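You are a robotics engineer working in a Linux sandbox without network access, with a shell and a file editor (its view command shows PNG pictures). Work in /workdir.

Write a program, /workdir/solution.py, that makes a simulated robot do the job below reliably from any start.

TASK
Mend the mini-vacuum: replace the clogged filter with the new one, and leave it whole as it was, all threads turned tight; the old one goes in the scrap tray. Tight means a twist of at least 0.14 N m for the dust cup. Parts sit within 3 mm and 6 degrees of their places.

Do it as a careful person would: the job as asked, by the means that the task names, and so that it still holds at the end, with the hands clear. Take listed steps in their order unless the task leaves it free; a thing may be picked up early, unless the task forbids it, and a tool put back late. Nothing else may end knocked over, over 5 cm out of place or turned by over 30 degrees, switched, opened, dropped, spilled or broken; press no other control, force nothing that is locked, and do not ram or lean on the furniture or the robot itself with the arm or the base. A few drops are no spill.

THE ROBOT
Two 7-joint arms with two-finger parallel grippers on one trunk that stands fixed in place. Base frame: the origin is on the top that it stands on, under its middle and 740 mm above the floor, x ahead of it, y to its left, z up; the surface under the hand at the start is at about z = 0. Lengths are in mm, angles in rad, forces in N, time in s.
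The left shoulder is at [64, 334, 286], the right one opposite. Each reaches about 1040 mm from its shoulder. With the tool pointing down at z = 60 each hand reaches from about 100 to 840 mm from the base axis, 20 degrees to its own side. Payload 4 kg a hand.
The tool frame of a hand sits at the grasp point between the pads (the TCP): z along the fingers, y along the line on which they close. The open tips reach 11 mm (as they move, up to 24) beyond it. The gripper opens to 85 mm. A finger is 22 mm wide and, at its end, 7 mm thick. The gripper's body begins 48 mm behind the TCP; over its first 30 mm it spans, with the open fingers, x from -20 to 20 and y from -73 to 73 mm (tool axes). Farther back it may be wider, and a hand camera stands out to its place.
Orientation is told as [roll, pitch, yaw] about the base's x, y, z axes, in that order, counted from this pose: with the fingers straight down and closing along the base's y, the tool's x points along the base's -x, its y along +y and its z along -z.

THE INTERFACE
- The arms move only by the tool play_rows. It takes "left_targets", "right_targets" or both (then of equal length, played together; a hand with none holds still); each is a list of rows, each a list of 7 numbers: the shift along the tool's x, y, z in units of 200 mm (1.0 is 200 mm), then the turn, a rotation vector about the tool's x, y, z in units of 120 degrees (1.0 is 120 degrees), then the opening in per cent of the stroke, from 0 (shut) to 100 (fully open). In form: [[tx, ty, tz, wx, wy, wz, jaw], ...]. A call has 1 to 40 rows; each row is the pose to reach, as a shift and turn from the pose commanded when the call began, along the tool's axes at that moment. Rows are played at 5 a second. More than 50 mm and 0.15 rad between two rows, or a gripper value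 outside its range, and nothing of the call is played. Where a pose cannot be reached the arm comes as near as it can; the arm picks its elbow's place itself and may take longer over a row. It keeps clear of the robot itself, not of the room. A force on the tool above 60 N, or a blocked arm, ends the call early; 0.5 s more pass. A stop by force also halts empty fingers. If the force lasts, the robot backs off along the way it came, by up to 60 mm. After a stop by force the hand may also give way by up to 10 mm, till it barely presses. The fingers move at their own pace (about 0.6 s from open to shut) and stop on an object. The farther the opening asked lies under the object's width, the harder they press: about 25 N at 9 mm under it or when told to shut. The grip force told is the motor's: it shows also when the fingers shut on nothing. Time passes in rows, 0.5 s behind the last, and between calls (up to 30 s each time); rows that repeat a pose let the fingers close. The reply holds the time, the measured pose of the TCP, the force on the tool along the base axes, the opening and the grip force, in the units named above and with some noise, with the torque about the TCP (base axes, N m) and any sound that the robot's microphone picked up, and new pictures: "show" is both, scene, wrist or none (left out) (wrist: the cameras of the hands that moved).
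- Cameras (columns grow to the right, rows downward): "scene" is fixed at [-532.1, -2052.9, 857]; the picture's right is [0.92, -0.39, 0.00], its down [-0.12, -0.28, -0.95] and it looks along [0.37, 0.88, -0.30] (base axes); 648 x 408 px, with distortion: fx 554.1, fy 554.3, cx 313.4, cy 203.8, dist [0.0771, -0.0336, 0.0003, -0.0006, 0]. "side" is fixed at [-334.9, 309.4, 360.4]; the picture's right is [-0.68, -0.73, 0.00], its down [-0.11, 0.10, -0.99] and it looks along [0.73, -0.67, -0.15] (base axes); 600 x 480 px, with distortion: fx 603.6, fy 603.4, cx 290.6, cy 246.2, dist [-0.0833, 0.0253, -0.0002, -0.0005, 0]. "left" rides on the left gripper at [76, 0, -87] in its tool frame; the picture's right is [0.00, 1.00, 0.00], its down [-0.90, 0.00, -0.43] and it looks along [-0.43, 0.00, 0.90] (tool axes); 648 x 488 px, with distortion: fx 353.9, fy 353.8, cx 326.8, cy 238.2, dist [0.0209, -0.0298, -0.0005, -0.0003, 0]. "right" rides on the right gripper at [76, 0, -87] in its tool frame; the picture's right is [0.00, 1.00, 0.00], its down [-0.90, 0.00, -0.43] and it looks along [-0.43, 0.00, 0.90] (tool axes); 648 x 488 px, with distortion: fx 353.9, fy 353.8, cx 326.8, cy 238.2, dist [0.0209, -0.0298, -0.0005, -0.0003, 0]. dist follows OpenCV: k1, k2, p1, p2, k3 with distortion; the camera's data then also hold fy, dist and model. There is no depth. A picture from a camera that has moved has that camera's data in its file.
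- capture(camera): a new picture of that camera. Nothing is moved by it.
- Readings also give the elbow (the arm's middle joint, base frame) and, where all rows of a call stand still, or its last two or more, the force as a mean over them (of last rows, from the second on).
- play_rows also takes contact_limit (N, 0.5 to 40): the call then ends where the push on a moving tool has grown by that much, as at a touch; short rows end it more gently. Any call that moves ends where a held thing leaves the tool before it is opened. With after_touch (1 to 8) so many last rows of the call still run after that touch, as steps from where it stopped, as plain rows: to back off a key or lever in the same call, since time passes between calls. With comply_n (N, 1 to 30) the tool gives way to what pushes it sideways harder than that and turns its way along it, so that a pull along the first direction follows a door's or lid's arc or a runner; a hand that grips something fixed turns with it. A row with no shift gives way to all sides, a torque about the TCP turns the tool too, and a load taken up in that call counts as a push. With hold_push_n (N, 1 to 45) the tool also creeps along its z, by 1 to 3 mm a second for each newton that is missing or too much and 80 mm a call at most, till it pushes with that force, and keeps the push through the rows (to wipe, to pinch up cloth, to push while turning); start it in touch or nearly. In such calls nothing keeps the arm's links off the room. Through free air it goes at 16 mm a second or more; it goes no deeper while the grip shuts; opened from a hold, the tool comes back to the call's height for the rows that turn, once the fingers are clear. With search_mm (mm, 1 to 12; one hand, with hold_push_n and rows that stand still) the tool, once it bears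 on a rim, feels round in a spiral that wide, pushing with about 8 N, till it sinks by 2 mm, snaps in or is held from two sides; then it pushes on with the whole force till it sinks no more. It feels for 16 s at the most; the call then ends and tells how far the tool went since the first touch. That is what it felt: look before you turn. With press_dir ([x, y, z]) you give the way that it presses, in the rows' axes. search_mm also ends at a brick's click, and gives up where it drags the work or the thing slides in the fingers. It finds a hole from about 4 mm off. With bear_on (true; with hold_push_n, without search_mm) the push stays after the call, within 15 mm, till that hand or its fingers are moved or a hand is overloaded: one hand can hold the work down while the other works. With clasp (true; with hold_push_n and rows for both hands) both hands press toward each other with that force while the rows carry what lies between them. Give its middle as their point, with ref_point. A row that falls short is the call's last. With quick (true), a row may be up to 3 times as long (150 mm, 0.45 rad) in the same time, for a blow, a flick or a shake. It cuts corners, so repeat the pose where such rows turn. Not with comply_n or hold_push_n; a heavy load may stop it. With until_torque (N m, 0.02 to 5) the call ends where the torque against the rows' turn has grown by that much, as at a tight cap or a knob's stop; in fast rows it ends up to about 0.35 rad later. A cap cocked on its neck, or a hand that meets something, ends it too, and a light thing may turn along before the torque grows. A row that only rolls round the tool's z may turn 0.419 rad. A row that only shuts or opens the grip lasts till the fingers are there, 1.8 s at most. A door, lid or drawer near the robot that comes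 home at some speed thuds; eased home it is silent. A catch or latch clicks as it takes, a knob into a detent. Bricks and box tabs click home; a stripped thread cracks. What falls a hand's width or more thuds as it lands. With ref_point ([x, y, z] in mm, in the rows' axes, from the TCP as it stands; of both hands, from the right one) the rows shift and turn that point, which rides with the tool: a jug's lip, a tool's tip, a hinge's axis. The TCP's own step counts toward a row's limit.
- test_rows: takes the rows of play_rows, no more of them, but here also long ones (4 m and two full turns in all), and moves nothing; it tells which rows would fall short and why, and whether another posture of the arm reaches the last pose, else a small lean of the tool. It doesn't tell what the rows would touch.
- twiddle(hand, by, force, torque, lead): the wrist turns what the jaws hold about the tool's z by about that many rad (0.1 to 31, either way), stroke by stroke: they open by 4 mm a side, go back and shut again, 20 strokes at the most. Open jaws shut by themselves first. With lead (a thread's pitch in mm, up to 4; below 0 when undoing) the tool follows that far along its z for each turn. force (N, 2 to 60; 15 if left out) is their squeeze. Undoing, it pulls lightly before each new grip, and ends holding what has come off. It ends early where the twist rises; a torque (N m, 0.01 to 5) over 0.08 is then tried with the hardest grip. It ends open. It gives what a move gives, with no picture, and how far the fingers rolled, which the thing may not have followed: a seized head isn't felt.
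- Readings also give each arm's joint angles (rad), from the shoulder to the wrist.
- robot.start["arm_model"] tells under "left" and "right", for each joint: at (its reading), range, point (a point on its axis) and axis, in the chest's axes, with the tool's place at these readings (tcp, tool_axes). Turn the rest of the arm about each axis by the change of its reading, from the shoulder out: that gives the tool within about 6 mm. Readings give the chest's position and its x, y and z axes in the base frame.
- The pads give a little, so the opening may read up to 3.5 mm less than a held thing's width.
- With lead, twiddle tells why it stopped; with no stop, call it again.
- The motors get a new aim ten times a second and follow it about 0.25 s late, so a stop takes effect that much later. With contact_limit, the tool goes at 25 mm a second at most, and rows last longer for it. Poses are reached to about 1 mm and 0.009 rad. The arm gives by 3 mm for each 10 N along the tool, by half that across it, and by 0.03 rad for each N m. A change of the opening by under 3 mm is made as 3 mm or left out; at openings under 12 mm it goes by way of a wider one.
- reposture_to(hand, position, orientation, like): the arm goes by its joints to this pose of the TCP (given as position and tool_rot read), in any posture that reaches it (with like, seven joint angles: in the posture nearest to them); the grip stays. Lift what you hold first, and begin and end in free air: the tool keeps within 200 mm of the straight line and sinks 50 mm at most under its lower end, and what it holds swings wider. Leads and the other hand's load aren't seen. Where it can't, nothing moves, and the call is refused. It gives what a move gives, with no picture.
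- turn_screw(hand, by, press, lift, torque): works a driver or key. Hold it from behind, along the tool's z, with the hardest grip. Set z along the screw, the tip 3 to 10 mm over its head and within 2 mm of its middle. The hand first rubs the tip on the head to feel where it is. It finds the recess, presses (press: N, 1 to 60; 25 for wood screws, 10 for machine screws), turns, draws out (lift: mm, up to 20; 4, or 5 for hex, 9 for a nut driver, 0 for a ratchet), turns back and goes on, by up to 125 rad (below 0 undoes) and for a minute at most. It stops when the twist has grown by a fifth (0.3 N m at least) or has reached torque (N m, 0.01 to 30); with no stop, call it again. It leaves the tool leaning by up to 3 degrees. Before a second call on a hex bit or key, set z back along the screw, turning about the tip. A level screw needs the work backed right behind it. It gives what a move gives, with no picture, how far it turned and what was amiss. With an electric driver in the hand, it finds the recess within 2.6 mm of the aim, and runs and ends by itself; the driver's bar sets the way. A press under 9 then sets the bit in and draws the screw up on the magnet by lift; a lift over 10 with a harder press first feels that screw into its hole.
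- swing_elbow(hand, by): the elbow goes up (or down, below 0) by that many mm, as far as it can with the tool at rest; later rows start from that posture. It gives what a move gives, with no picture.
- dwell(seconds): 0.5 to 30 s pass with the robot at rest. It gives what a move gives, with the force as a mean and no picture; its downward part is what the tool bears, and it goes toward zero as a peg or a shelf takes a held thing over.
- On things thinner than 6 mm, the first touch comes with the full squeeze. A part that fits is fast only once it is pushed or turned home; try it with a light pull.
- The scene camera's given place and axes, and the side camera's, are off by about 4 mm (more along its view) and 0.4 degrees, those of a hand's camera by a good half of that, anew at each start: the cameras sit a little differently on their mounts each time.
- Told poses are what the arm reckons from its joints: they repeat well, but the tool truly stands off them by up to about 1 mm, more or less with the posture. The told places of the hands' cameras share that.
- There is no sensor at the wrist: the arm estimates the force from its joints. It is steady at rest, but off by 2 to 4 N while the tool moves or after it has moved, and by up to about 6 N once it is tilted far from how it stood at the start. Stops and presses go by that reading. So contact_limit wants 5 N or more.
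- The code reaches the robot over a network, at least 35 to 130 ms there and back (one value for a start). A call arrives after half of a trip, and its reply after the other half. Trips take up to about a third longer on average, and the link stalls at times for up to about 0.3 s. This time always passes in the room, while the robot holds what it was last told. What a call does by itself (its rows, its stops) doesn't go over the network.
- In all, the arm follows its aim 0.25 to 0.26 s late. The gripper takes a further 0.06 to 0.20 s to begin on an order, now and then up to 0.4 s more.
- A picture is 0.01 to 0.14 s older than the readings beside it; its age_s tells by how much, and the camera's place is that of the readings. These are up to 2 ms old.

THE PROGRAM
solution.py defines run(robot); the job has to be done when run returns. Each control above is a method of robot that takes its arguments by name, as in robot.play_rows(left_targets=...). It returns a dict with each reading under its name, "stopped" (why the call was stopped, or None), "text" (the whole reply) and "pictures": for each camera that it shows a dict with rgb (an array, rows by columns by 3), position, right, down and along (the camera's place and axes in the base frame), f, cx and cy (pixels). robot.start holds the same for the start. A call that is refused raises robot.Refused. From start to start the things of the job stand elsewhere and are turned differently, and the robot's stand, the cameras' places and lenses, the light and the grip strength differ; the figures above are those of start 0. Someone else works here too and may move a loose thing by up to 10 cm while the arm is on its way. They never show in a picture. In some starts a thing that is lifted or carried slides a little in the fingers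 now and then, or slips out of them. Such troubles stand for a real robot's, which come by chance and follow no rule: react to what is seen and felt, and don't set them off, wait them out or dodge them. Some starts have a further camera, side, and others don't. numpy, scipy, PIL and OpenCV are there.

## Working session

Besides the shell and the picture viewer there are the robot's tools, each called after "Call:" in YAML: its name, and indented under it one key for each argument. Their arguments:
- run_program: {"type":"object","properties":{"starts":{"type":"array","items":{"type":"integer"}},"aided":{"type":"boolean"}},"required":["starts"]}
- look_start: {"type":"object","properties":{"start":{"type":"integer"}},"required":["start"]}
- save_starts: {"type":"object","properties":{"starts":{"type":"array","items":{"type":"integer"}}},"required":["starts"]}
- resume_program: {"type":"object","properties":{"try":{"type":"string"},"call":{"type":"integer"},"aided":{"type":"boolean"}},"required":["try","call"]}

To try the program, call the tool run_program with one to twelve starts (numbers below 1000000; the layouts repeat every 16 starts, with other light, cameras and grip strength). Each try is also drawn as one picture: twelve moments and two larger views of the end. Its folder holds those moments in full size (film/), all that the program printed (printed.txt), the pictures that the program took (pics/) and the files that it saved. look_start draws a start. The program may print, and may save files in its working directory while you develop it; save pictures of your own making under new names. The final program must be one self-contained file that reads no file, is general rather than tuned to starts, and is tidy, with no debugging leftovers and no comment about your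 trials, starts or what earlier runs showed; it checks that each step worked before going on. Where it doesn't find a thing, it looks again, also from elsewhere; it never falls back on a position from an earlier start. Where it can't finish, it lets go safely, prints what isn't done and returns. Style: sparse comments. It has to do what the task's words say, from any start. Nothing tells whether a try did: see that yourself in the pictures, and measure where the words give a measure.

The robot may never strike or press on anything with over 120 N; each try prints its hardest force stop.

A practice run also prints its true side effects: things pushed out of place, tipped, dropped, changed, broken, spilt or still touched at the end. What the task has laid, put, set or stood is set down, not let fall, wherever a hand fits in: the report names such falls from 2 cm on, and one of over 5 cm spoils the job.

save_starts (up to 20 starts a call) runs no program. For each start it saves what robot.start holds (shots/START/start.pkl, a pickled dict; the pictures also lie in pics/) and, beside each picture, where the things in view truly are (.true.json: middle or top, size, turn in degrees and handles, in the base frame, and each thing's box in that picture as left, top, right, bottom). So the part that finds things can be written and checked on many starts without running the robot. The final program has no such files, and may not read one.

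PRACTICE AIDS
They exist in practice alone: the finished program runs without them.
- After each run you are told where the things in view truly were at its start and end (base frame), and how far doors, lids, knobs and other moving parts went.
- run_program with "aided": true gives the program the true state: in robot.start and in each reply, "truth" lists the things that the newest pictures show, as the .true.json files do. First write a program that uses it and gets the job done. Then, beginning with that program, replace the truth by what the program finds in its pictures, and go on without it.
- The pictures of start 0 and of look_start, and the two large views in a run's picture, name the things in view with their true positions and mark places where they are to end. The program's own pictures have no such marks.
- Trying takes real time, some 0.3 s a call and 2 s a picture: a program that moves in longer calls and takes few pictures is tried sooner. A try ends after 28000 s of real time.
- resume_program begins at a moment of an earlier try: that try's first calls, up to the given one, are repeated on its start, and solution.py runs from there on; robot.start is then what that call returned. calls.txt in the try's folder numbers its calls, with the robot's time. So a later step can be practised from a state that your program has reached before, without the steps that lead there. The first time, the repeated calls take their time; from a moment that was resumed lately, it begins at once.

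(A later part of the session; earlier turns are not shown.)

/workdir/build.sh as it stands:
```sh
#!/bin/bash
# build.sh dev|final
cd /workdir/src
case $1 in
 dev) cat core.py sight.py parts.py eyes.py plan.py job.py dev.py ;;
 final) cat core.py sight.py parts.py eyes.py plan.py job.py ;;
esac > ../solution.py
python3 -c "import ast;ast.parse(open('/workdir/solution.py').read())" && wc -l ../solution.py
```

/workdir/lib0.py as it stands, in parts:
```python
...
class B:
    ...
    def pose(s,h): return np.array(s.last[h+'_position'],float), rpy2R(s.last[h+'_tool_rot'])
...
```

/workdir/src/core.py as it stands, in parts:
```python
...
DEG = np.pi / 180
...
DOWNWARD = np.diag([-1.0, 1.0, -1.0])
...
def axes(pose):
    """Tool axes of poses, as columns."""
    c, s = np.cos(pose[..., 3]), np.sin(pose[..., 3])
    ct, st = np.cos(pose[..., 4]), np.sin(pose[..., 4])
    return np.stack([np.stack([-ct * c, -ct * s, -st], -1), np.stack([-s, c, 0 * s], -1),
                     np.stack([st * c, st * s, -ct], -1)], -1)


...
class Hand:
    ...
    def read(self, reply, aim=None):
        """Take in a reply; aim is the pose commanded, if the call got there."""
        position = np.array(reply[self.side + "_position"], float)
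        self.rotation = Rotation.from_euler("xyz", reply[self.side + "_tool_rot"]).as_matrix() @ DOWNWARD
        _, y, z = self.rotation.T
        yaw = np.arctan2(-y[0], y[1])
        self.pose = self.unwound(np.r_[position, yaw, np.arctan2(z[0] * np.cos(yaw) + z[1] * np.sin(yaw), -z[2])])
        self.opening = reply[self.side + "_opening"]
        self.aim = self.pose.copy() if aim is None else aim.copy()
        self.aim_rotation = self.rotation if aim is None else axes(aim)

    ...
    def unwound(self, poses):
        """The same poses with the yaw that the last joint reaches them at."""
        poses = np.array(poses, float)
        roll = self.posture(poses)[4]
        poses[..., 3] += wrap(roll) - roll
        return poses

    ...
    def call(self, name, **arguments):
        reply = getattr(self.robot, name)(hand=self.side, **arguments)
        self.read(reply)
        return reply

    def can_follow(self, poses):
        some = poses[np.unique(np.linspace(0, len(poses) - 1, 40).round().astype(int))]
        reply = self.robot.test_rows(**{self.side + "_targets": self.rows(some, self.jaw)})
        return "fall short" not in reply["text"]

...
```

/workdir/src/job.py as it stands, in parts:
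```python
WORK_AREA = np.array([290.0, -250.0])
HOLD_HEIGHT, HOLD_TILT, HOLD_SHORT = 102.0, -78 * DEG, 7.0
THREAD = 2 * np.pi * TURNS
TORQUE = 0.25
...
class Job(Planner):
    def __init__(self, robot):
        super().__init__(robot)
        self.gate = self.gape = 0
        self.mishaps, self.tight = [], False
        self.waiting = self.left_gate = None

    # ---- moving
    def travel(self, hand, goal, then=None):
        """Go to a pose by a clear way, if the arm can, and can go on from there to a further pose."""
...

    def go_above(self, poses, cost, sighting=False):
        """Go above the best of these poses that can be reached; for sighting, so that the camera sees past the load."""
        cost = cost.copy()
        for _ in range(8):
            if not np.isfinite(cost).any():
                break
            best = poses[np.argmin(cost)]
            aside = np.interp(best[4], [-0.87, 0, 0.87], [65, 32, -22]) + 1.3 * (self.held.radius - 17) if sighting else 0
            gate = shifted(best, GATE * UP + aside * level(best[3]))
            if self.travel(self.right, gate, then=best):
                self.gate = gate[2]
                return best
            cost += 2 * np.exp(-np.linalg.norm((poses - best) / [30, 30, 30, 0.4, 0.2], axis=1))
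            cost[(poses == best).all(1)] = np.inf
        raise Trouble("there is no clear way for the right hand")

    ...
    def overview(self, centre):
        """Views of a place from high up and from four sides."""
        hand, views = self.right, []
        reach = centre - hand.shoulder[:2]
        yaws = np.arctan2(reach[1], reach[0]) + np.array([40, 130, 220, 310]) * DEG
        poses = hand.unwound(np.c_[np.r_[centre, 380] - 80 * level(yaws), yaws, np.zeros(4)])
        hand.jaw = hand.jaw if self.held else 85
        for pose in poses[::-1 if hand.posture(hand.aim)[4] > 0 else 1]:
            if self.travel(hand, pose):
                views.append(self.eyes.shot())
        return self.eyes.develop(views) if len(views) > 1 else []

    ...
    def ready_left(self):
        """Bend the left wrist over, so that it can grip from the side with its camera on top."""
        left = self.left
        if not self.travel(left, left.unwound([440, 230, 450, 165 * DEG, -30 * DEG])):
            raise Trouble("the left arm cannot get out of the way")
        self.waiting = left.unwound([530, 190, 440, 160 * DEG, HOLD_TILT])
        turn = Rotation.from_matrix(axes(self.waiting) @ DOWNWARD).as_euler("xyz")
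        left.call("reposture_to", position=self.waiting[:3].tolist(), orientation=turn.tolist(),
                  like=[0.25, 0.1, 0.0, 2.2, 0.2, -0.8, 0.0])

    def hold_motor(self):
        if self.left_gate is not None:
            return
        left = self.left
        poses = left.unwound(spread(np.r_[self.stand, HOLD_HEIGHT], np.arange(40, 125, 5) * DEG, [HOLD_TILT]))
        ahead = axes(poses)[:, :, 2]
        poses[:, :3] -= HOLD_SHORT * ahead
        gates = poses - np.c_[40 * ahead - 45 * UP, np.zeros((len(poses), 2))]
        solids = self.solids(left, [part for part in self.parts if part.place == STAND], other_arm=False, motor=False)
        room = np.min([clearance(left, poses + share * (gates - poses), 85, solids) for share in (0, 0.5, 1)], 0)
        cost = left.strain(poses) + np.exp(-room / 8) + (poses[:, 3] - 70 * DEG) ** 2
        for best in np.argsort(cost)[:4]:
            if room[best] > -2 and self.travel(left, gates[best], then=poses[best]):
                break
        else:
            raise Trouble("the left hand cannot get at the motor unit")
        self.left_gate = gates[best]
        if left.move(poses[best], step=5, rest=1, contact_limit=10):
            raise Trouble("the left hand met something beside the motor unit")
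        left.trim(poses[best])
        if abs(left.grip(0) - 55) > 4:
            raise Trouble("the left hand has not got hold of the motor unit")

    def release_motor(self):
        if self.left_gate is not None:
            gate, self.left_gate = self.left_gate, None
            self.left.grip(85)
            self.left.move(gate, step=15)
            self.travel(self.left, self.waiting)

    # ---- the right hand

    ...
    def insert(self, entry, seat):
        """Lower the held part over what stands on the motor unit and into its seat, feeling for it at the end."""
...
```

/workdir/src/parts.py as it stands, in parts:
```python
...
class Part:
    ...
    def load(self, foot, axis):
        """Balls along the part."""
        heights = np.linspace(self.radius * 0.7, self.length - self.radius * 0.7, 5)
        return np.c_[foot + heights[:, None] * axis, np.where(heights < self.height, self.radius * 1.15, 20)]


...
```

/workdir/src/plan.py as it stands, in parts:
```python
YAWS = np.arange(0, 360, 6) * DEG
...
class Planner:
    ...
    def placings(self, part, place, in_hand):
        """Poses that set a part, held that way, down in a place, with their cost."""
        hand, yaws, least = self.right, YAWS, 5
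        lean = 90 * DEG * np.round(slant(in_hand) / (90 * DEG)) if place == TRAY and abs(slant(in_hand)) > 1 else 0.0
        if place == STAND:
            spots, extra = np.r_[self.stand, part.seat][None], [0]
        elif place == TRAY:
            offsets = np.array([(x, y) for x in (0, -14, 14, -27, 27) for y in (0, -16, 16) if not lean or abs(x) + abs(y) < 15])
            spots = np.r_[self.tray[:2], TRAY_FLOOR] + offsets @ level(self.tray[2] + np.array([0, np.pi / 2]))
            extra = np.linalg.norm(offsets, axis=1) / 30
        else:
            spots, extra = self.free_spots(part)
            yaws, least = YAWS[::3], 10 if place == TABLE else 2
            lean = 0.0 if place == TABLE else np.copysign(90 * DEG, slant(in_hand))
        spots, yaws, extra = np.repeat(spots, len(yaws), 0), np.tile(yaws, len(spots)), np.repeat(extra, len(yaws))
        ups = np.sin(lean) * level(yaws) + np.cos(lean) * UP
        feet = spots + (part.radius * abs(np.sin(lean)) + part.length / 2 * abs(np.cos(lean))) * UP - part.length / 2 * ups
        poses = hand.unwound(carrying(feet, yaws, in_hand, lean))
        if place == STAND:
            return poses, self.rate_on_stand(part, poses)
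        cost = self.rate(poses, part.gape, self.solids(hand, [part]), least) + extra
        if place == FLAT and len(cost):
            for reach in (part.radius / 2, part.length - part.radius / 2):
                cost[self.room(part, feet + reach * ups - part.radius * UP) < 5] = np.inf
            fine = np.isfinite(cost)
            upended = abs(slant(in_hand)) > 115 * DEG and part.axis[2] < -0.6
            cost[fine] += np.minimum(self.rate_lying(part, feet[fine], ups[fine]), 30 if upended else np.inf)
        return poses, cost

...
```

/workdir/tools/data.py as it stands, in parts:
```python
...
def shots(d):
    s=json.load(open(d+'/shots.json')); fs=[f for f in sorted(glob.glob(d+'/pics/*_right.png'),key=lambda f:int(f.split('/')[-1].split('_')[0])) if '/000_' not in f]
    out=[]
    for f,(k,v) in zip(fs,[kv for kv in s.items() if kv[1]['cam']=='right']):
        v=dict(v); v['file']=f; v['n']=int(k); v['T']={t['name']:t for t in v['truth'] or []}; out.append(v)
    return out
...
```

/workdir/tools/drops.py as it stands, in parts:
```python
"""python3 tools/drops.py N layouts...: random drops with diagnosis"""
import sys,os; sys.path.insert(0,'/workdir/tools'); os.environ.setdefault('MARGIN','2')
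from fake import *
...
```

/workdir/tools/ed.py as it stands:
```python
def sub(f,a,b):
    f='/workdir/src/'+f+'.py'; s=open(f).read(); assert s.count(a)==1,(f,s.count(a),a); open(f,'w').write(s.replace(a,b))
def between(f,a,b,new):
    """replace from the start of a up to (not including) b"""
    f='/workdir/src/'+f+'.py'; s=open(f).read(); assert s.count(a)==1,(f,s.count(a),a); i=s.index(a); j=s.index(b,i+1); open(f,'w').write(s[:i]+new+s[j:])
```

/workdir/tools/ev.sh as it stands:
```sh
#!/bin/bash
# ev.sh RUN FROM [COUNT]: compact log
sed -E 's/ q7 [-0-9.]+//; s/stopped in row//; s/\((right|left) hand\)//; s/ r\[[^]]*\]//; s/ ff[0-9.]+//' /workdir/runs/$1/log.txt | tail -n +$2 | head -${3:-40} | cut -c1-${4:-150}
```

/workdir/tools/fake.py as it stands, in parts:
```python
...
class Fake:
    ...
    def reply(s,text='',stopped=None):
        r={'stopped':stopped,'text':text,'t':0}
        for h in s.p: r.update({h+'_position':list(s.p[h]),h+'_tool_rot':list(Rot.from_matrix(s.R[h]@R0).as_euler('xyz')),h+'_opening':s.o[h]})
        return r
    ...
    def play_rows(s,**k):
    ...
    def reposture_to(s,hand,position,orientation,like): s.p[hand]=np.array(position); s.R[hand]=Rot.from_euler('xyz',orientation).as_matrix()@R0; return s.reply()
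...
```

```bash
cd /workdir; python3 - <<'E'
import json,glob,numpy as np
for d in sorted(glob.glob('/workdir/runs/038_start*')+glob.glob('/workdir/runs/040_start*')):
    S=json.load(open(d+'/shots.json')); o=[]
    for k,v in S.items():
        rep=v['reply']
        if rep['left_position'][2]>400:
            q=np.round(rep['left_joint angles'],1).tolist()
            if not o or np.abs(np.subtract(o[-1],q)).max()>.15: o.append(q)
    R=np.array([v['reply']['right_joint angles'] for v in S.values()])
    print(d[-12:],[x[:3] for x in o],'| R q1',R[:,0].min().round(1),R[:,0].max().round(1),'q2',R[:,1].min().round(1),'q3',R[:,2].min().round(1),R[:,2].max().round(1),'q5',R[:,4].min().round(1),R[:,4].max().round(1))
E
sed -n 1,40p tools/kin.py
```

```text
038_start200 [[0.2, -0.1, 0.0]] | R q1 -0.0 1.0 q2 -0.4 q3 -0.4 0.4 q5 -0.1 0.2
038_start201 [[0.2, -0.1, 0.0]] | R q1 -2.4 -0.0 q2 -1.0 q3 -2.6 -0.4 q5 -0.7 0.7
038_start202 [[0.2, -0.1, 0.0]] | R q1 -0.0 2.0 q2 -0.5 q3 0.1 1.2 q5 -0.4 0.5
038_start203 [[0.2, -0.1, 0.0]] | R q1 -0.1 0.7 q2 -0.3 q3 -0.4 0.2 q5 -0.0 0.3
038_start204 [[0.2, -0.1, 0.0]] | R q1 -0.0 1.1 q2 -0.3 q3 -0.5 0.5 q5 -0.5 0.3
038_start205 [[0.2, -0.1, 0.0]] | R q1 -0.3 1.1 q2 -0.3 q3 -0.7 0.4 q5 -0.1 0.3
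038_start206 [[0.2, -0.1, 0.0]] | R q1 0.1 1.3 q2 -0.4 q3 -0.2 0.6 q5 -0.2 0.2
038_start207 [[0.2, -0.1, -0.0]] | R q1 -0.1 0.8 q2 -0.3 q3 -0.5 0.2 q5 -0.1 0.3
038_start209 [[0.2, -0.1, -0.0]] | R q1 -0.4 0.8 q2 -0.3 q3 -0.9 0.1 q5 -0.1 0.6
038_start211 [[0.2, -0.1, 0.0]] | R q1 -2.1 0.9 q2 -0.5 q3 -2.7 0.1 q5 -0.4 0.6
038_start212 [[0.2, -0.1, 0.0]] | R q1 -0.1 1.0 q2 -0.3 q3 -0.4 0.4 q5 -0.1 0.4
038_start214 [[0.2, -0.1, 0.0]] | R q1 -0.4 1.2 q2 -0.3 q3 -0.1 0.8 q5 -0.6 0.1
040_start240 [[0.2, -0.1, 0.0]] | R q1 -0.3 0.9 q2 -0.4 q3 -0.5 0.3 q5 -0.1 0.3
040_start241 [[0.2, -0.1, 0.0]] | R q1 -0.7 0.8 q2 -0.3 q3 -1.2 -0.1 q5 -0.2 0.7
040_start242 [[0.2, -0.1, -0.0]] | R q1 -0.1 0.9 q2 -0.4 q3 -0.5 0.3 q5 -0.2 0.5
040_start243 [[0.2, -0.1, 0.0]] | R q1 0.7 2.4 q2 -0.7 q3 0.1 1.2 q5 -0.6 0.5
040_start244 [[0.2, -0.1, 0.0]] | R q1 -0.8 1.0 q2 -0.3 q3 -1.2 0.3 q5 -0.7 0.7
040_start245 [[0.2, -0.1, 0.0], [2.0, 0.4, 2.2]] | R q1 0.2 2.4 q2 -0.7 q3 -0.2 1.3 q5 -0.1 0.6
040_start246 [[0.2, -0.1, -0.0]] | R q1 -0.6 1.1 q2 -0.3 q3 -0.4 0.5 q5 -0.5 0.2
040_start247 [[0.2, -0.1, 0.0]] | R q1 0.5 2.7 q2 -0.8 q3 0.4 2.5 q5 -0.5 0.9
040_start248 [[0.2, -0.1, -0.0]] | R q1 -0.2 0.8 q2 -0.4 q3 -0.7 0.1 q5 -0.1 0.4
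040_start249 [[0.2, -0.1, 0.0]] | R q1 -1.1 0.6 q2 -0.8 q3 -1.1 -0.3 q5 -0.5 0.7
040_start250 [[0.2, -0.1, 0.0]] | R q1 -0.3 0.5 q2 -0.3 q3 -0.3 0.4 q5 -0.2 0.1
040_start251 [[0.2, -0.1, -0.0]] | R q1 -0.1 0.6 q2 -0.3 q3 -0.3 0.1 q5 -0.0 0.2
import numpy as np, pickle
from scipy.spatial.transform import Rotation as Rot
R0=np.diag([-1.,1.,-1.])
def rv(v):
    a=np.linalg.norm(v)
    if a<1e-12: return np.eye(3)
    x,y,z=v/a; K=np.array([[0,-z,y],[z,0,-x],[-y,x,0]]); return np.eye(3)+np.sin(a)*K+(1-np.cos(a))*K@K
def lg(R): return Rot.from_matrix(R).as_rotvec()
def frame(z,x):
    z=np.array(z,float); z/=np.linalg.norm(z); x=np.array(x,float); x=x-z*(x@z); x/=np.linalg.norm(x)
    return np.column_stack([x,np.cross(z,x),z])
class Arm:
    def __init__(s,start,h):
        m=start['arm_model'][h]; c=np.array(start['chest position'])
        s.q0=np.array(m['at']); s.lim=np.array(m['range']); s.P=np.array(m['point'])+c; s.A=np.array(m['axis']); s.A/=np.linalg.norm(s.A,axis=1)[:,None]
        s.tcp=np.array(m['tcp'])+c; s.R=np.array(m['tool_axes']).T
    def fk(s,q):
        R=np.eye(3); t=np.zeros(3); P=[];A=[]
        for i in range(7):
            P.append(R@s.P[i]+t); A.append(R@s.A[i]); E=rv(s.A[i]*(q[i]-s.q0[i])); t=t+R@(s.P[i]-E@s.P[i]); R=R@E
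        return R@s.tcp+t,R@s.R,np.array(P),np.array(A)
    def ik(s,p,R,q,it=60,m=.05):
        q=np.array(q,float)
        for _ in range(it):
            a,Q,P,A=s.fk(q); e=np.r_[(p-a)/300,lg(R@Q.T)]
            if np.abs(e).max()<1e-3: return q
            J=np.vstack([np.cross(A,a-P).T/300,A.T]); d=J.T@np.linalg.solve(J@J.T+1e-3*np.eye(6),e)
            q=np.clip(q+d*min(1,.4/np.abs(d).max()),s.lim[:,0]+m,s.lim[:,1]-m)
        return None
```

```bash
cd /workdir; python3 - <<'E'
import json,glob,numpy as np
for r in ('040_start247','038_start201','038_start211','040_start245'):
    S=json.load(open(f'/workdir/runs/{r}/shots.json')); o=[]; print(r)
    import pickle
    for k,v in S.items():
        rep=v['reply']; q=np.round(rep['right_joint angles'],1)
        if not o or np.abs(q-o[-1])[:3].max()>.45: o.append(q); print('  ',k,v['who'][:14],q[:6].tolist(),np.round(rep['right_position']).astype(int).tolist(),'elbow',np.round(rep['right_elbow']).astype(int).tolist())
E
```

```text
040_start247
   6 overview<round [0.9, -0.4, 0.5, 1.9, 0.2, 1.6] [248, -320, 380] elbow [-35, -456, 676]
   9 overview<round [1.6, -0.2, 1.2, 1.7, 0.2, 1.5] [360, -290, 380] elbow [70, -407, 699]
   12 overview<round [2.2, -0.4, 1.3, 1.7, 0.4, 1.6] [332, -182, 380] elbow [160, -444, 678]
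   15 overview<round [2.4, -0.7, 0.7, 1.9, 0.5, 1.8] [221, -210, 380] elbow [269, -509, 604]
   21 survey<mend [1.3, -0.4, 0.8, 2.1, 0.3, 1.3] [280, -299, 288] elbow [29, -468, 682]
   24 survey<mend [0.7, -0.2, 0.5, 2.1, 0.1, 1.2] [280, -299, 288] elbow [-3, -393, 697]
   43 watch_held<uns [1.5, -0.4, 0.9, 2.1, 0.4, 1.3] [279, -299, 288] elbow [53, -508, 667]
   46 watch_held<put [0.6, 0.4, 1.2, 2.1, -0.5, 0.9] [400, -414, 169] elbow [219, -231, 663]
   58 approach<grasp [2.0, 0.4, 2.3, 2.2, -0.3, 1.2] [279, -300, 245] elbow [16, -179, 676]
   68 watch_held<put [2.7, -0.6, 2.1, 2.1, 0.7, 0.9] [401, -217, 129] elbow [268, -416, 642]
   76 approach<grasp [2.0, 0.3, 2.3, 2.2, -0.3, 1.1] [280, -299, 241] elbow [13, -198, 683]
   86 watch_held<put [2.5, -0.5, 2.3, 2.1, 0.6, 0.8] [416, -315, 124] elbow [229, -444, 654]
   94 approach<grasp [2.2, 0.0, 2.2, 2.1, -0.0, 1.2] [279, -300, 244] elbow [59, -302, 706]
   112 approach<grasp [2.2, -0.6, 2.4, 2.4, 0.3, 1.1] [147, -345, 135] elbow [206, -493, 645]
   141 watch_held<fit [1.2, -0.4, 0.7, 2.3, 0.3, 1.1] [246, -300, 242] elbow [9, -470, 679]
   155 approach<grasp [2.6, -0.6, 2.0, 2.1, 0.7, 0.9] [402, -218, 127] elbow [280, -433, 630]
   165 watch_held<fit [1.3, -0.4, 0.8, 2.3, 0.3, 1.2] [242, -304, 246] elbow [17, -488, 673]
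   175 approach<grasp [2.1, -0.5, 2.1, 2.0, 0.5, 0.9] [402, -414, 170] elbow [158, -486, 664]
   185 watch_held<fit [1.4, -0.6, 0.9, 2.1, 0.4, 1.4] [278, -348, 293] elbow [37, -549, 645]
   199 approach<grasp [1.9, -0.7, 0.9, 2.1, 0.5, 1.6] [280, -299, 294] elbow [153, -587, 606]
   218 overview<close [0.5, -0.4, 0.4, 1.9, 0.2, 1.6] [224, -360, 381] elbow [-83, -420, 671]
   221 overview<close [1.1, -0.2, 0.9, 1.7, 0.2, 1.5] [338, -354, 380] elbow [28, -406, 699]
   224 overview<close [1.6, -0.2, 1.1, 1.7, 0.2, 1.5] [331, -240, 380] elbow [73, -420, 697]
   227 overview<close [2.0, -0.6, 0.6, 1.9, 0.4, 1.8] [219, -246, 380] elbow [169, -552, 626]
038_start201
   6 overview<round [-0.8, -0.4, -0.5, 1.9, -0.2, 1.6] [249, -319, 380] elbow [-53, -230, 679]
   12 overview<round [-0.2, 0.0, -0.7, 1.6, 0.0, 1.5] [330, -181, 380] elbow [58, -337, 707]
   21 survey<mend [-0.8, -0.5, -0.9, 2.1, -0.4, 1.4] [230, -200, 288] elbow [-78, -199, 661]
   24 survey<mend [-1.4, -1.0, -0.8, 2.1, -0.6, 1.8] [230, -200, 288] elbow [8, 12, 526]
   43 watch_held<uns [-0.3, -0.3, -0.7, 2.1, -0.2, 1.3] [230, -200, 288] elbow [-51, -306, 691]
   46 watch_held<put [-0.5, 0.3, -0.8, 2.1, 0.3, 0.8] [379, -285, 170] elbow [170, -400, 686]
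   58 approach<grasp [-0.5, -0.3, -0.9, 2.2, -0.2, 1.1] [230, -199, 245] elbow [-45, -280, 690]
   68 watch_held<put [-0.0, 0.6, -1.0, 2.0, 0.7, 0.9] [366, -104, 128] elbow [301, -344, 630]
   76 approach<grasp [-0.5, -0.3, -0.9, 2.2, -0.2, 1.1] [230, -199, 240] elbow [-43, -277, 690]
   86 watch_held<put [-1.2, -0.4, -2.0, 2.4, -0.6, 0.7] [170, -104, 124] elbow [-15, -186, 674]
   94 approach<grasp [-1.1, -0.2, -1.4, 2.1, -0.2, 1.3] [229, -199, 245] elbow [0, -240, 693]
   104 watch_held<put [-2.3, -0.5, -1.8, 2.3, -0.5, 1.0] [280, -350, 140] elbow [185, -177, 658]
   122 watch_held<fit [-1.5, 0.3, -2.3, 2.2, 0.2, 1.1] [210, -215, 247] elbow [52, -450, 689]
   131 approach<grasp [-1.4, -0.3, -2.3, 2.4, -0.4, 0.6] [169, -104, 122] elbow [21, -212, 688]
   141 watch_held<fit [-1.4, 0.4, -2.3, 2.3, 0.3, 1.1] [204, -220, 242] elbow [69, -480, 679]
   163 approach<grasp [-2.1, -0.5, -2.5, 2.0, -0.4, 0.8] [365, -105, 127] elbow [148, -154, 658]
   173 watch_held<fit [-1.9, 0.3, -2.6, 2.3, 0.2, 1.1] [199, -222, 246] elbow [11, -435, 691]
   182 approach<grasp [-2.3, -0.4, -2.2, 2.1, -0.4, 0.9] [380, -286, 170] elbow [150, -210, 679]
   192 watch_held<fit [-1.7, 0.3, -2.4, 2.1, 0.2, 1.3] [244, -244, 294] elbow [29, -460, 685]
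   205 approach<grasp [-1.2, 0.4, -2.2, 2.1, 0.3, 1.3] [230, -199, 294] elbow [101, -478, 678]
   224 overview<close [-1.9, 0.5, -2.6, 1.9, 0.2, 1.6] [212, -277, 380] elbow [-9, -502, 664]
   227 overview<close [-1.0, 0.4, -2.0, 1.7, 0.4, 1.6] [308, -216, 380] elbow [135, -476, 673]
   230 overview<close [-0.3, 0.6, -2.0, 1.7, 0.6, 1.8] [246, -121, 380] elbow [284, -426, 629]
   233 overview<close [-0.2, 0.8, -2.5, 1.9, 0.5, 1.9] [152, -183, 380] elbow [340, -414, 589]
038_start211
   6 overview<round [0.1, -0.3, 0.0, 1.9, 0.0, 1.6] [248, -319, 380] elbow [-65, -343, 688]
   15 overview<round [0.7, -0.3, 0.0, 1.8, 0.0, 1.6] [221, -210, 380] elbow [-24, -409, 690]
   24 survey<mend [-0.1, -0.2, -0.6, 2.1, -0.1, 1.3] [232, -200, 288] elbow [-41, -325, 694]
   43 watch_held<uns [0.4, -0.2, -0.2, 2.1, -0.0, 1.2] [230, -200, 289] elbow [-18, -366, 698]
   68 watch_held<put [0.3, 0.4, -0.5, 2.0, 0.3, 0.7] [352, -118, 127] elbow [229, -290, 669]
   76 approach<grasp [0.1, -0.2, -0.4, 2.2, -0.1, 1.1] [231, -201, 241] elbow [-5, -344, 701]
   86 watch_held<put [-0.1, 0.3, -0.1, 2.2, 0.0, 0.6] [381, -326, 124] elbow [192, -346, 685]
   112 approach<grasp [0.9, 0.4, -0.7, 2.3, 0.5, 1.0] [156, -143, 133] elbow [164, -220, 678]
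   122 watch_held<fit [0.4, 0.1, -0.3, 2.0, 0.0, 1.4] [227, -202, 247] elbow [113, -316, 703]
   131 approach<grasp [-0.1, 0.3, -0.1, 2.2, 0.1, 0.6] [379, -328, 122] elbow [194, -349, 684]
   141 watch_held<fit [0.0, -0.3, -0.4, 2.3, -0.1, 1.1] [204, -219, 242] elbow [-57, -341, 690]
   155 approach<grasp [0.3, 0.4, -0.5, 2.0, 0.3, 0.7] [352, -118, 127] elbow [231, -291, 668]
   165 watch_held<fit [0.0, -0.3, -0.5, 2.3, -0.1, 1.1] [200, -222, 246] elbow [-59, -337, 690]
   174 approach<grasp [-0.1, 0.2, -0.4, 2.1, 0.1, 0.8] [366, -243, 169] elbow [159, -342, 695]
   195 overview<round [0.3, -0.4, -0.4, 1.9, -0.1, 1.6] [152, -184, 380] elbow [-91, -387, 675]
   201 overview<round [-0.5, -0.1, -0.7, 1.7, -0.1, 1.5] [308, -218, 379] elbow [9, -313, 703]
   207 approach<grasp [-0.1, 0.5, -1.0, 2.0, 0.5, 1.0] [351, -118, 170] elbow [260, -361, 655]
   217 watch_held<fit [-0.9, 0.7, -2.1, 2.0, 0.6, 1.5] [273, -220, 294] elbow [213, -530, 624]
   220 watch_held<put [-0.2, 0.5, -1.1, 2.0, 0.6, 1.0] [353, -118, 169] elbow [262, -370, 653]
   228 overview<round [-0.7, 0.6, -2.4, 1.9, 0.4, 1.7] [153, -182, 381] elbow [225, -484, 641]
   231 overview<round [-1.0, 0.1, -2.0, 1.7, 0.1, 1.5] [248, -122, 380] elbow [72, -380, 704]
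   234 overview<round [-1.5, 0.2, -2.1, 1.7, 0.2, 1.5] [308, -217, 380] elbow [51, -398, 701]
   237 overview<round [-2.1, 0.4, -2.7, 1.9, 0.2, 1.6] [212, -277, 380] elbow [-36, -470, 671]
   240 approach<grasp [-2.0, -0.4, -2.3, 2.0, -0.4, 0.9] [352, -118, 169] elbow [110, -170, 672]
   250 watch_held<fit [-1.8, 0.2, -2.3, 2.0, 0.2, 1.3] [266, -233, 293] elbow [25, -410, 698]
   285 overview<close [-1.3, 0.2, -2.0, 1.7, 0.2, 1.5] [308, -217, 380] elbow [67, -419, 697]
   288 overview<close [-0.7, 0.3, -1.9, 1.7, 0.3, 1.6] [248, -122, 380] elbow [158, -423, 685]
   291 overview<close [-0.4, 0.7, -2.5, 1.9, 0.5, 1.8] [152, -183, 380] elbow [311, -442, 605]
040_start245
   6 overview<round [0.9, -0.4, 0.5, 1.9, 0.2, 1.6] [248, -319, 380] elbow [-35, -455, 676]
   9 overview<round [1.5, -0.2, 1.2, 1.7, 0.2, 1.5] [359, -290, 379] elbow [67, -406, 700]
   12 overview<round [2.2, -0.4, 1.3, 1.7, 0.4, 1.6] [331, -181, 380] elbow [160, -446, 678]
   15 overview<round [2.4, -0.7, 0.7, 1.9, 0.5, 1.8] [221, -209, 380] elbow [267, -508, 606]
   21 survey<mend [1.7, -0.2, 1.0, 2.0, 0.2, 1.2] [279, -200, 288] elbow [79, -422, 696]
   24 survey<mend [1.2, -0.1, 0.6, 2.0, 0.1, 1.2] [279, -201, 288] elbow [47, -386, 703]
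   44 watch_held<uns [0.7, -0.1, 0.2, 2.0, 0.0, 1.2] [280, -201, 288] elbow [32, -361, 705]
   69 watch_held<put [0.6, 0.5, 0.0, 1.9, -0.0, 0.8] [402, -116, 128] elbow [219, -234, 664]
   77 approach<grasp [0.6, -0.0, 0.1, 2.1, 0.0, 1.1] [279, -201, 240] elbow [48, -345, 706]
   115 approach<grasp [1.0, 0.5, -0.2, 2.4, 0.4, 0.8] [165, -236, 92] elbow [161, -172, 662]
   142 watch_held<fit [0.5, -0.1, 0.0, 2.2, 0.0, 1.1] [250, -217, 242] elbow [12, -365, 702]
   156 approach<grasp [0.6, 0.5, 0.0, 1.9, 0.0, 0.8] [401, -117, 127] elbow [220, -236, 663]
   166 watch_held<fit [0.5, -0.1, -0.0, 2.2, -0.0, 1.1] [246, -219, 247] elbow [9, -364, 702]
   178 approach<grasp [0.3, 0.4, 0.1, 2.0, -0.0, 0.7] [418, -232, 127] elbow [218, -284, 673]
   192 fit_on<advance [0.3, -0.1, -0.2, 2.0, -0.0, 1.3] [279, -200, 294] elbow [23, -348, 705]
```

```bash
cd /workdir; sed -n '14,17p;75,78p' runs/040_start247/calls.txt | cut -c1-140; cat > solution.py <<'E'
import numpy as np
def run(robot):
    def show(tag,r): print(tag,round(r['t'],1),np.round(r['right_joint angles'],2).tolist(),np.round(r['right_position'],1).tolist(),np.round(r['right_elbow']).tolist(),r['stopped'],[x for x in r['text'].split('\n') if not x.startswith(('left_','right_','chest','t:'))])
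    r=robot.dwell(seconds=.5); show('start',r)
    try: r=robot.swing_elbow(hand='right',by=200); show('swing',r)
    except robot.Refused as e: print('refused',e)
    up=(380-r['right_position'][2])/200
    r=robot.play_rows(right_targets=[[0,0,-up*k/6,0,0,0,100] for k in range(1,7)]); show('up',r)
    q=r['right_joint angles']; p=r['right_position']
    try: r=robot.reposture_to(hand='right',position=p,orientation=r['right_tool_rot'],like=[float(np.arctan2(p[1]+330,p[0]-60)),0,0,q[3],0,q[5],q[6]]); show('repost',r)
    except robot.Refused as e: print('refused',e)
E
```

```text
14 23.0 s play_rows
15 23.1 s capture
16 25.4 s test_rows
17 27.4 s play_rows
75 147.0 s play_rows
76 147.1 s capture
77 149.6 s play_rows
78 149.7 s capture
```

Call:
resume_program:
  try: "040_start247"
  call: 15

```text
start 247: the program ran to its end; ended at 31 s after 4 calls; force stops 0; side effects: none; picture: runs/041_start247/film.png
truly, at the start (base frame, mm): vacuum motor unit middle [280.0, -300.0, 69.0], turned -90.0 degrees; new filter middle [140.0, -341.0, 30.0], turned -48.0 degrees; dust cup middle [280.0, -300.0, 168.0], turned -90.0 degrees; crevice nozzle middle [280.0, -300.0, 227.0], turned -90.0 degrees; scrap top [269.0, -428.0, 4.0], turned 15.0 degrees; blue spray head middle [360.0, -91.0, 56.0], turned -90.0 degrees; green spray head middle [435.0, -91.0, 56.0], turned -90.0 degrees; vacuum leaflet middle [609.0, -313.0, 133.0], turned -90.0 degrees; yellow spray head middle [285.0, -91.0, 56.0], turned -90.0 degrees; light switch rocker middle [735.0, -750.0, 453.0], turned to 7.0 degrees (shut -7.0, open 7.0); scrap tray middle [269.0, -428.0, 15.0], turned 15.0 degrees; peg board middle [360.0, -95.0, 26.0], turned -90.0 degrees; mophead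 leaflet middle [389.0, -760.0, 133.0], turned -90.0 degrees
truly, at the end (base frame, mm): vacuum motor unit middle [280.0, -300.0, 69.0], turned -90.0 degrees; new filter middle [140.0, -341.0, 30.0], turned -48.0 degrees; dust cup middle [280.0, -300.0, 168.0], turned -90.0 degrees; crevice nozzle middle [280.0, -300.0, 227.0], turned -90.0 degrees; scrap top [269.0, -428.0, 4.0], turned 15.0 degrees; yellow spray head middle [285.0, -91.0, 56.0], turned -90.0 degrees; blue spray head middle [360.0, -91.0, 56.0], turned -90.0 degrees; sprayer leaflet middle [619.0, 150.0, 133.0], turned -90.0 degrees; dosing cup middle [205.0, -105.0, 28.0], turned -90.0 degrees; green spray head middle [435.0, -91.0, 56.0], turned -90.0 degrees; green screw collar middle [205.0, -30.0, 18.0], turned -90.0 degrees; peg board middle [360.0, -95.0, 26.0], turned -90.0 degrees; yellow bottle middle [450.0, 360.0, 61.0], turned -90.0 degrees; scrap tray middle [269.0, -428.0, 15.0], turned 15.0 degrees; yellow screw collar middle [205.0, 40.0, 18.0], turned -90.0 degrees
truly, parts that move: light switch rocker turns from -7 (shut) to 7 (open) degrees: 7 at the start, 7 to 7 on the way, 7 at the end
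start 24.1 [2.41, -0.72, 0.7, 1.87, 0.46, 1.83, 0.89] [221.5, -209.3, 380.0] [269.0, -509.0, 604.0] None []
swing 27.6 [0.97, -0.29, 0.22, 1.86, 0.06, 1.57, 1.84] [221.6, -208.4, 379.6] [-3.0, -431.0, 690.0] None ['right hand out of reach, approached as far as the arm can: row 1']
up 29.4 [0.97, -0.29, 0.22, 1.86, 0.06, 1.57, 1.84] [221.4, -208.5, 379.7] [-2.0, -431.0, 690.0] None ["right joints allow a turn about the tool's z of: [6.283, -2.443]"]
repost 30.9 [0.68, -0.27, 0.03, 1.85, 0.01, 1.56, 1.95] [221.3, -208.8, 380.5] [-25.0, -406.0, 691.0] None []
```

Call:
resume_program:
  try: "040_start247"
  call: 76

```text
start 247: the program ran to its end; ended at 160 s after 4 calls; force stops 0; side effects: none; picture: runs/042_start247/film.png
truly, at the start (base frame, mm): vacuum motor unit middle [280.0, -300.0, 69.0], turned -90.0 degrees; new filter middle [140.0, -341.0, 30.0], turned -48.0 degrees; dust cup middle [280.0, -300.0, 168.0], turned -90.0 degrees; crevice nozzle middle [280.0, -300.0, 227.0], turned -90.0 degrees; scrap top [269.0, -428.0, 4.0], turned 15.0 degrees; blue spray head middle [360.0, -91.0, 56.0], turned -90.0 degrees; green spray head middle [435.0, -91.0, 56.0], turned -90.0 degrees; vacuum leaflet middle [609.0, -313.0, 133.0], turned -90.0 degrees; yellow spray head middle [285.0, -91.0, 56.0], turned -90.0 degrees; light switch rocker middle [735.0, -750.0, 453.0], turned to 7.0 degrees (shut -7.0, open 7.0); scrap tray middle [269.0, -428.0, 15.0], turned 15.0 degrees; peg board middle [360.0, -95.0, 26.0], turned -90.0 degrees; mophead leaflet middle [389.0, -760.0, 133.0], turned -90.0 degrees
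truly, at the end (base frame, mm): vacuum motor unit middle [280.0, -300.0, 69.0], turned -90.0 degrees; new filter middle [140.0, -341.0, 30.0], turned -48.0 degrees; foam sleeve middle [280.0, -301.0, 140.0], turned -90.0 degrees; mesh shroud middle [402.0, -218.0, 30.0], turned -25.0 degrees; dust cup middle [401.0, -414.0, 50.0], turned 3.0 degrees; crevice nozzle middle [401.0, -414.0, 109.0], turned 3.0 degrees; clogged filter middle [280.0, -300.0, 140.0], turned -90.0 degrees; scrap top [269.0, -428.0, 4.0], turned 15.0 degrees; sprayer leaflet middle [619.0, 150.0, 133.0], turned -90.0 degrees; yellow spray head middle [285.0, -91.0, 56.0], turned -90.0 degrees; blue spray head middle [360.0, -91.0, 56.0], turned -90.0 degrees; scrap tray middle [269.0, -428.0, 15.0], turned 15.0 degrees; green spray head middle [435.0, -91.0, 56.0], turned -90.0 degrees; dosing cup middle [205.0, -105.0, 28.0], turned -90.0 degrees; yellow bottle middle [450.0, 360.0, 61.0], turned -90.0 degrees; peg board middle [360.0, -95.0, 26.0], turned -90.0 degrees
truly, parts that move: light switch rocker turns from -7 (shut) to 7 (open) degrees: 7 at the start, 7 to 7 on the way, 7 at the end
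start 148.2 [2.02, 0.32, 2.26, 2.23, -0.27, 1.14, 0.48] [279.7, -299.5, 240.8] [14.0, -198.0, 683.0] None []
swing 149.9 [2.52, 0.18, 2.59, 2.22, -0.1, 1.08, 0.23] [279.6, -299.4, 240.8] [5.0, -270.0, 699.0] None ['right hand out of reach, approached as far as the arm can: row 1']
up 151.7 [2.4, 0.32, 2.63, 1.83, -0.15, 1.59, 0.35] [279.5, -298.6, 380.8] [-27.0, -227.0, 685.0] None ["right joints allow a turn about the tool's z of: [4.363, -2.967]"]
repost 159.6 [0.0, -0.22, -0.1, 1.81, -0.02, 1.55, 0.0] [279.7, -298.4, 380.6] [-32.0, -336.0, 696.0] None []
```

```bash
cd /workdir; cat > /tmp/e.py <<'E'
import sys; sys.path.insert(0,'/workdir/tools')
from ed import *
sub('core','''        self.opening = reply[self.side + "_opening"]
''','''        self.opening, self.joints = reply[self.side + "_opening"], reply[self.side + "_joint angles"]
''')
sub('core','''    def can_follow(self, poses):''','''    def reposture(self, pose, like):
        turn = Rotation.from_matrix(axes(pose) @ DOWNWARD).as_euler("xyz")
        self.call("reposture_to", position=pose[:3].tolist(), orientation=turn.tolist(), like=like)

    def can_follow(self, poses):''')
between('job','''        self.waiting = left.unwound([530''','    def hold_motor','''        left.reposture(self.waiting, BENT_OVER)

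''')
sub('job','''        self.waiting = self.left_gate = None
''','''        self.waiting, self.left_gate = self.left.unwound([530, 190, 440, 160 * DEG, HOLD_TILT]), None
''')
sub('job','''            self.travel(self.left, self.waiting)
''','''            self.travel(self.left, self.waiting)
            self.unwind(self.left, self.waiting, BENT_OVER)
''')
sub('job','THREAD = 2 *','BENT_OVER = [0.25, 0.1, 0.0, 2.2, 0.2, -0.8, 0.0]\nTHREAD = 2 *')
sub('job','''    def go_above(self, poses, cost, sighting=False):
        """Go above the best of these poses that can be reached; for sighting, so that the camera sees past the load."""
        cost = cost.copy()
''','''    def unwind(self, hand, pose, like):
        """Near the upright, the upper arm winds joints 1 and 3 against each other; undo that at a pose in free air."""
        if abs(hand.joints[2]) > 0.7 and self.travel(hand, pose):
            with suppress(hand.robot.Refused):
                hand.reposture(pose, like)

    def unwind_right(self):
        if not self.held:
            reach = WORK_AREA - self.right.shoulder[:2]
            heading = np.arctan2(reach[1], reach[0])
            self.unwind(self.right, np.r_[WORK_AREA, 380, heading + np.pi, 0], [heading, 0.0, 0.0, 1.8, 0.0, 1.55, 0.0])

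    def go_above(self, poses, cost, sighting=False):
        """Go above the best of these poses that can be reached; for sighting, so that the camera sees past the load."""
        self.unwind_right()
        cost = cost.copy()
''')
sub('job','''        hand.jaw = hand.jaw if self.held else 85
''','''        hand.jaw = hand.jaw if self.held else 85
        self.unwind_right()
''')
E
python3 /tmp/e.py; sed -i "s/h+'_opening':s.o\[h\]})/h+'_opening':s.o[h],h+'_joint angles':[0,0,s.n%7*.15,0,0,0,0]})/" tools/fake.py; ./build.sh dev; timeout 500 python3 tools/fake.py 0 5 10 2>&1 | cut -c1-100,250-400; bash tools/ev.sh 040_start244 1 400 170 | grep -B6 -A45 "slipped" | grep -v "overview\|search" | head -60
```

```text
1655 ../solution.py
0 [230.0, -200.0] 9s T348  t:dus66 p:dus12 t:dus63 p:dus(136,-44)144 t:mes-144 p:mes(122,82)-108 t:ft:dus(136,-44)-162 p:dus-12 t:dus6 p:dus63 t:dus-48 
5 [280.0, -200.0] 11s T353  t:dus60 p:dus5 t:dus56 p:dus(136,-44)144 t:mes-150 p:mes(122,82)-108 t:f(136,-44)-168 p:dus-24 t:dus-0 p:dus56 t:dus-56 
10 [330.0, -300.0] 12s T354  t:dus36 p:dus-19 t:dus32 p:dus(136,-142)-144 t:mes-174 p:mes(122,82)-10t:dus(136,-142)156 p:dus-156 t:dus-24 p:dus32 t:dus-80 
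   twist 590 -> 590
42 t91 R  comes_free<unscrew p[280.7 -201.1 225.1] F[-0.6 1.3 -1.3] o55.9
43 t93 R  rise<unscrew p[279.8 -201.1 288.6] F[-0.5 -1.3 -0.5] o55.5
44 PIC#9 watch_held<unscrew dust cup [280, -201, 253] y143 t0
   held dust cup 0.63 0.66 0.58 0.63 in[-0.5 -0.1 85.4] slant-0.6 hand at[280.2 -201.2 203.2] err[-0.3 -0.1 0.2] t0
46 t100 R  travel<go_above p[402.0 -342.4 295.4] F[-1.1 0.8 -1.1] o0.0 heard: thud, thud  21 : the held thing left the tool
Trying again: the dust cup slipped out of the fingers.
47 t101 L  grip<release_motor p[284.7 -194.9 103.8] F[-4.0 0.3 -0.8] o85.1
48 t103 L  release_motor<arrange p[310.1 -164.3 157.5] F[-4.3 -0.4 -0.5] o85.1
50 t108 L  travel<release_motor p[529.8 191.7 439.3] F[-3.9 3.5 -1.7] o85.1
   find dust cup True table at[385.9 -332.9 28.0] ax[0.76 -0.65 0.00] err[0.1 0.7 0.0] t90
64 t143 R  travel<go_above p[280.0 -199.8 244.6] F[-0.9 -1.0 0.5] o61.0
65 PIC#14 approach<grasp 
   locate mesh shroud 1.02 stand at[280.3 -200.4 118.0] err[0.3 0.6 0.0] t0
66 t146 R  approach<grasp p[280.0 -200.4 201.5] F[-0.2 0.7 0.0] o61.0
67 PIC#15 approach<grasp 
   locate mesh shroud 1.02 stand at[280.3 -200.5 118.0] err[0.3 0.5 0.0] t0
68 t149 R  approach<grasp p[279.5 -200.1 159.5] F[-0.3 1.4 1.2] o61.0
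69 t151 R  grip<grasp p[279.8 -200.3 159.9] F[-0.5 1.4 1.4] o42.5
70 t152 R  comes_free<lift p[280.0 -200.2 175.4] F[-1.1 0.5 -0.8] o42.5
71 t154 R  rise<lift p[280.0 -200.8 245.2] F[-2.7 0.0 -1.6] o42.5
72 PIC#16 watch_held<lift mesh shroud [280, -201, 233] y-90 t0
   held mesh shroud 0.55 0.55 0.37 0.47 in[0.3 -0.2 41.8] slant0.1 hand at[280.2 -200.5 203.4] err[0.1 0.5 0.5] t0
74 t159 R  travel<go_above p[401.2 -118.3 126.9] F[-1.6 -1.8 0.0] o42.5
75 PIC#17 watch_held<put mesh shroud [401, -118, 115] y-47 t0
   held mesh shroud 0.75 0.75 in[0.1 -0.2 41.8] slant-0.1 hand at[401.0 -118.1 85.1] err[0.1 -0.1 0.1] t0
76 t163 R  lower<put p[402.1 -118.1 53.7] F[-2.8 0.1 1.7] o42.5
77 t165 R  lower<put p[401.3 -118.3 42.0] F[-1.2 0.0 1.4] o42.5  9 : TOUCH
   lower True off -0.7 -0.1 0.2
78 t166 R  grip<let_go p[401.4 -118.3 41.9] F[-1.0 -0.1 1.1] o61.0
79 t168 R  rise<let_go p[402.0 -118.0 126.9] F[-1.1 -0.2 -1.7] o61.0
80 PIC#18 put<advance mesh shroud [402, -118, 30] y-48 t0
   locate mesh shroud 0.91 table at[401.6 -118.1 0.0] err[-0.4 -0.1 0.0] t0
82 t174 R  travel<go_above p[279.5 -200.3 240.9] F[-1.0 2.5 -0.3] o53.3
83 PIC#19 approach<grasp 
   locate foam sleeve 0.78 stand at[280.2 -200.4 118.0] err[0.2 0.6 0.0] t0
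84 t177 R  approach<grasp p[280.4 -199.7 197.9] F[-1.0 -0.2 -1.9] o53.3
85 PIC#20 approach<grasp 
   locate foam sleeve 0.84 stand at[280.7 -200.3 118.0] err[0.7 0.7 0.0] t0
```

```bash
cd /workdir; cat > /tmp/e.py <<'E'
import sys; sys.path.insert(0,'/workdir/tools')
from ed import *
sub('plan','''            spots, extra = np.r_[self.stand, part.seat][None], [0]
''','''            spots, extra, yaws = np.r_[self.stand, part.seat][None], [0], YAWS - part.spin
''')
E
python3 /tmp/e.py; ./build.sh dev; timeout 500 python3 tools/fake.py 3 2>&1 | cut -c1-100,250-400
```

```text
1655 ../solution.py
3 [230.0, -200.0] 6s T356  t:dus66 p:dus12 t:dus63 p:dus(136,-72)162 t:mes-144 p:mes(122,82)-108 t:fdus(136,-72)-150 p:dus-15 t:dus6 p:dus63 t:dus-48 
```

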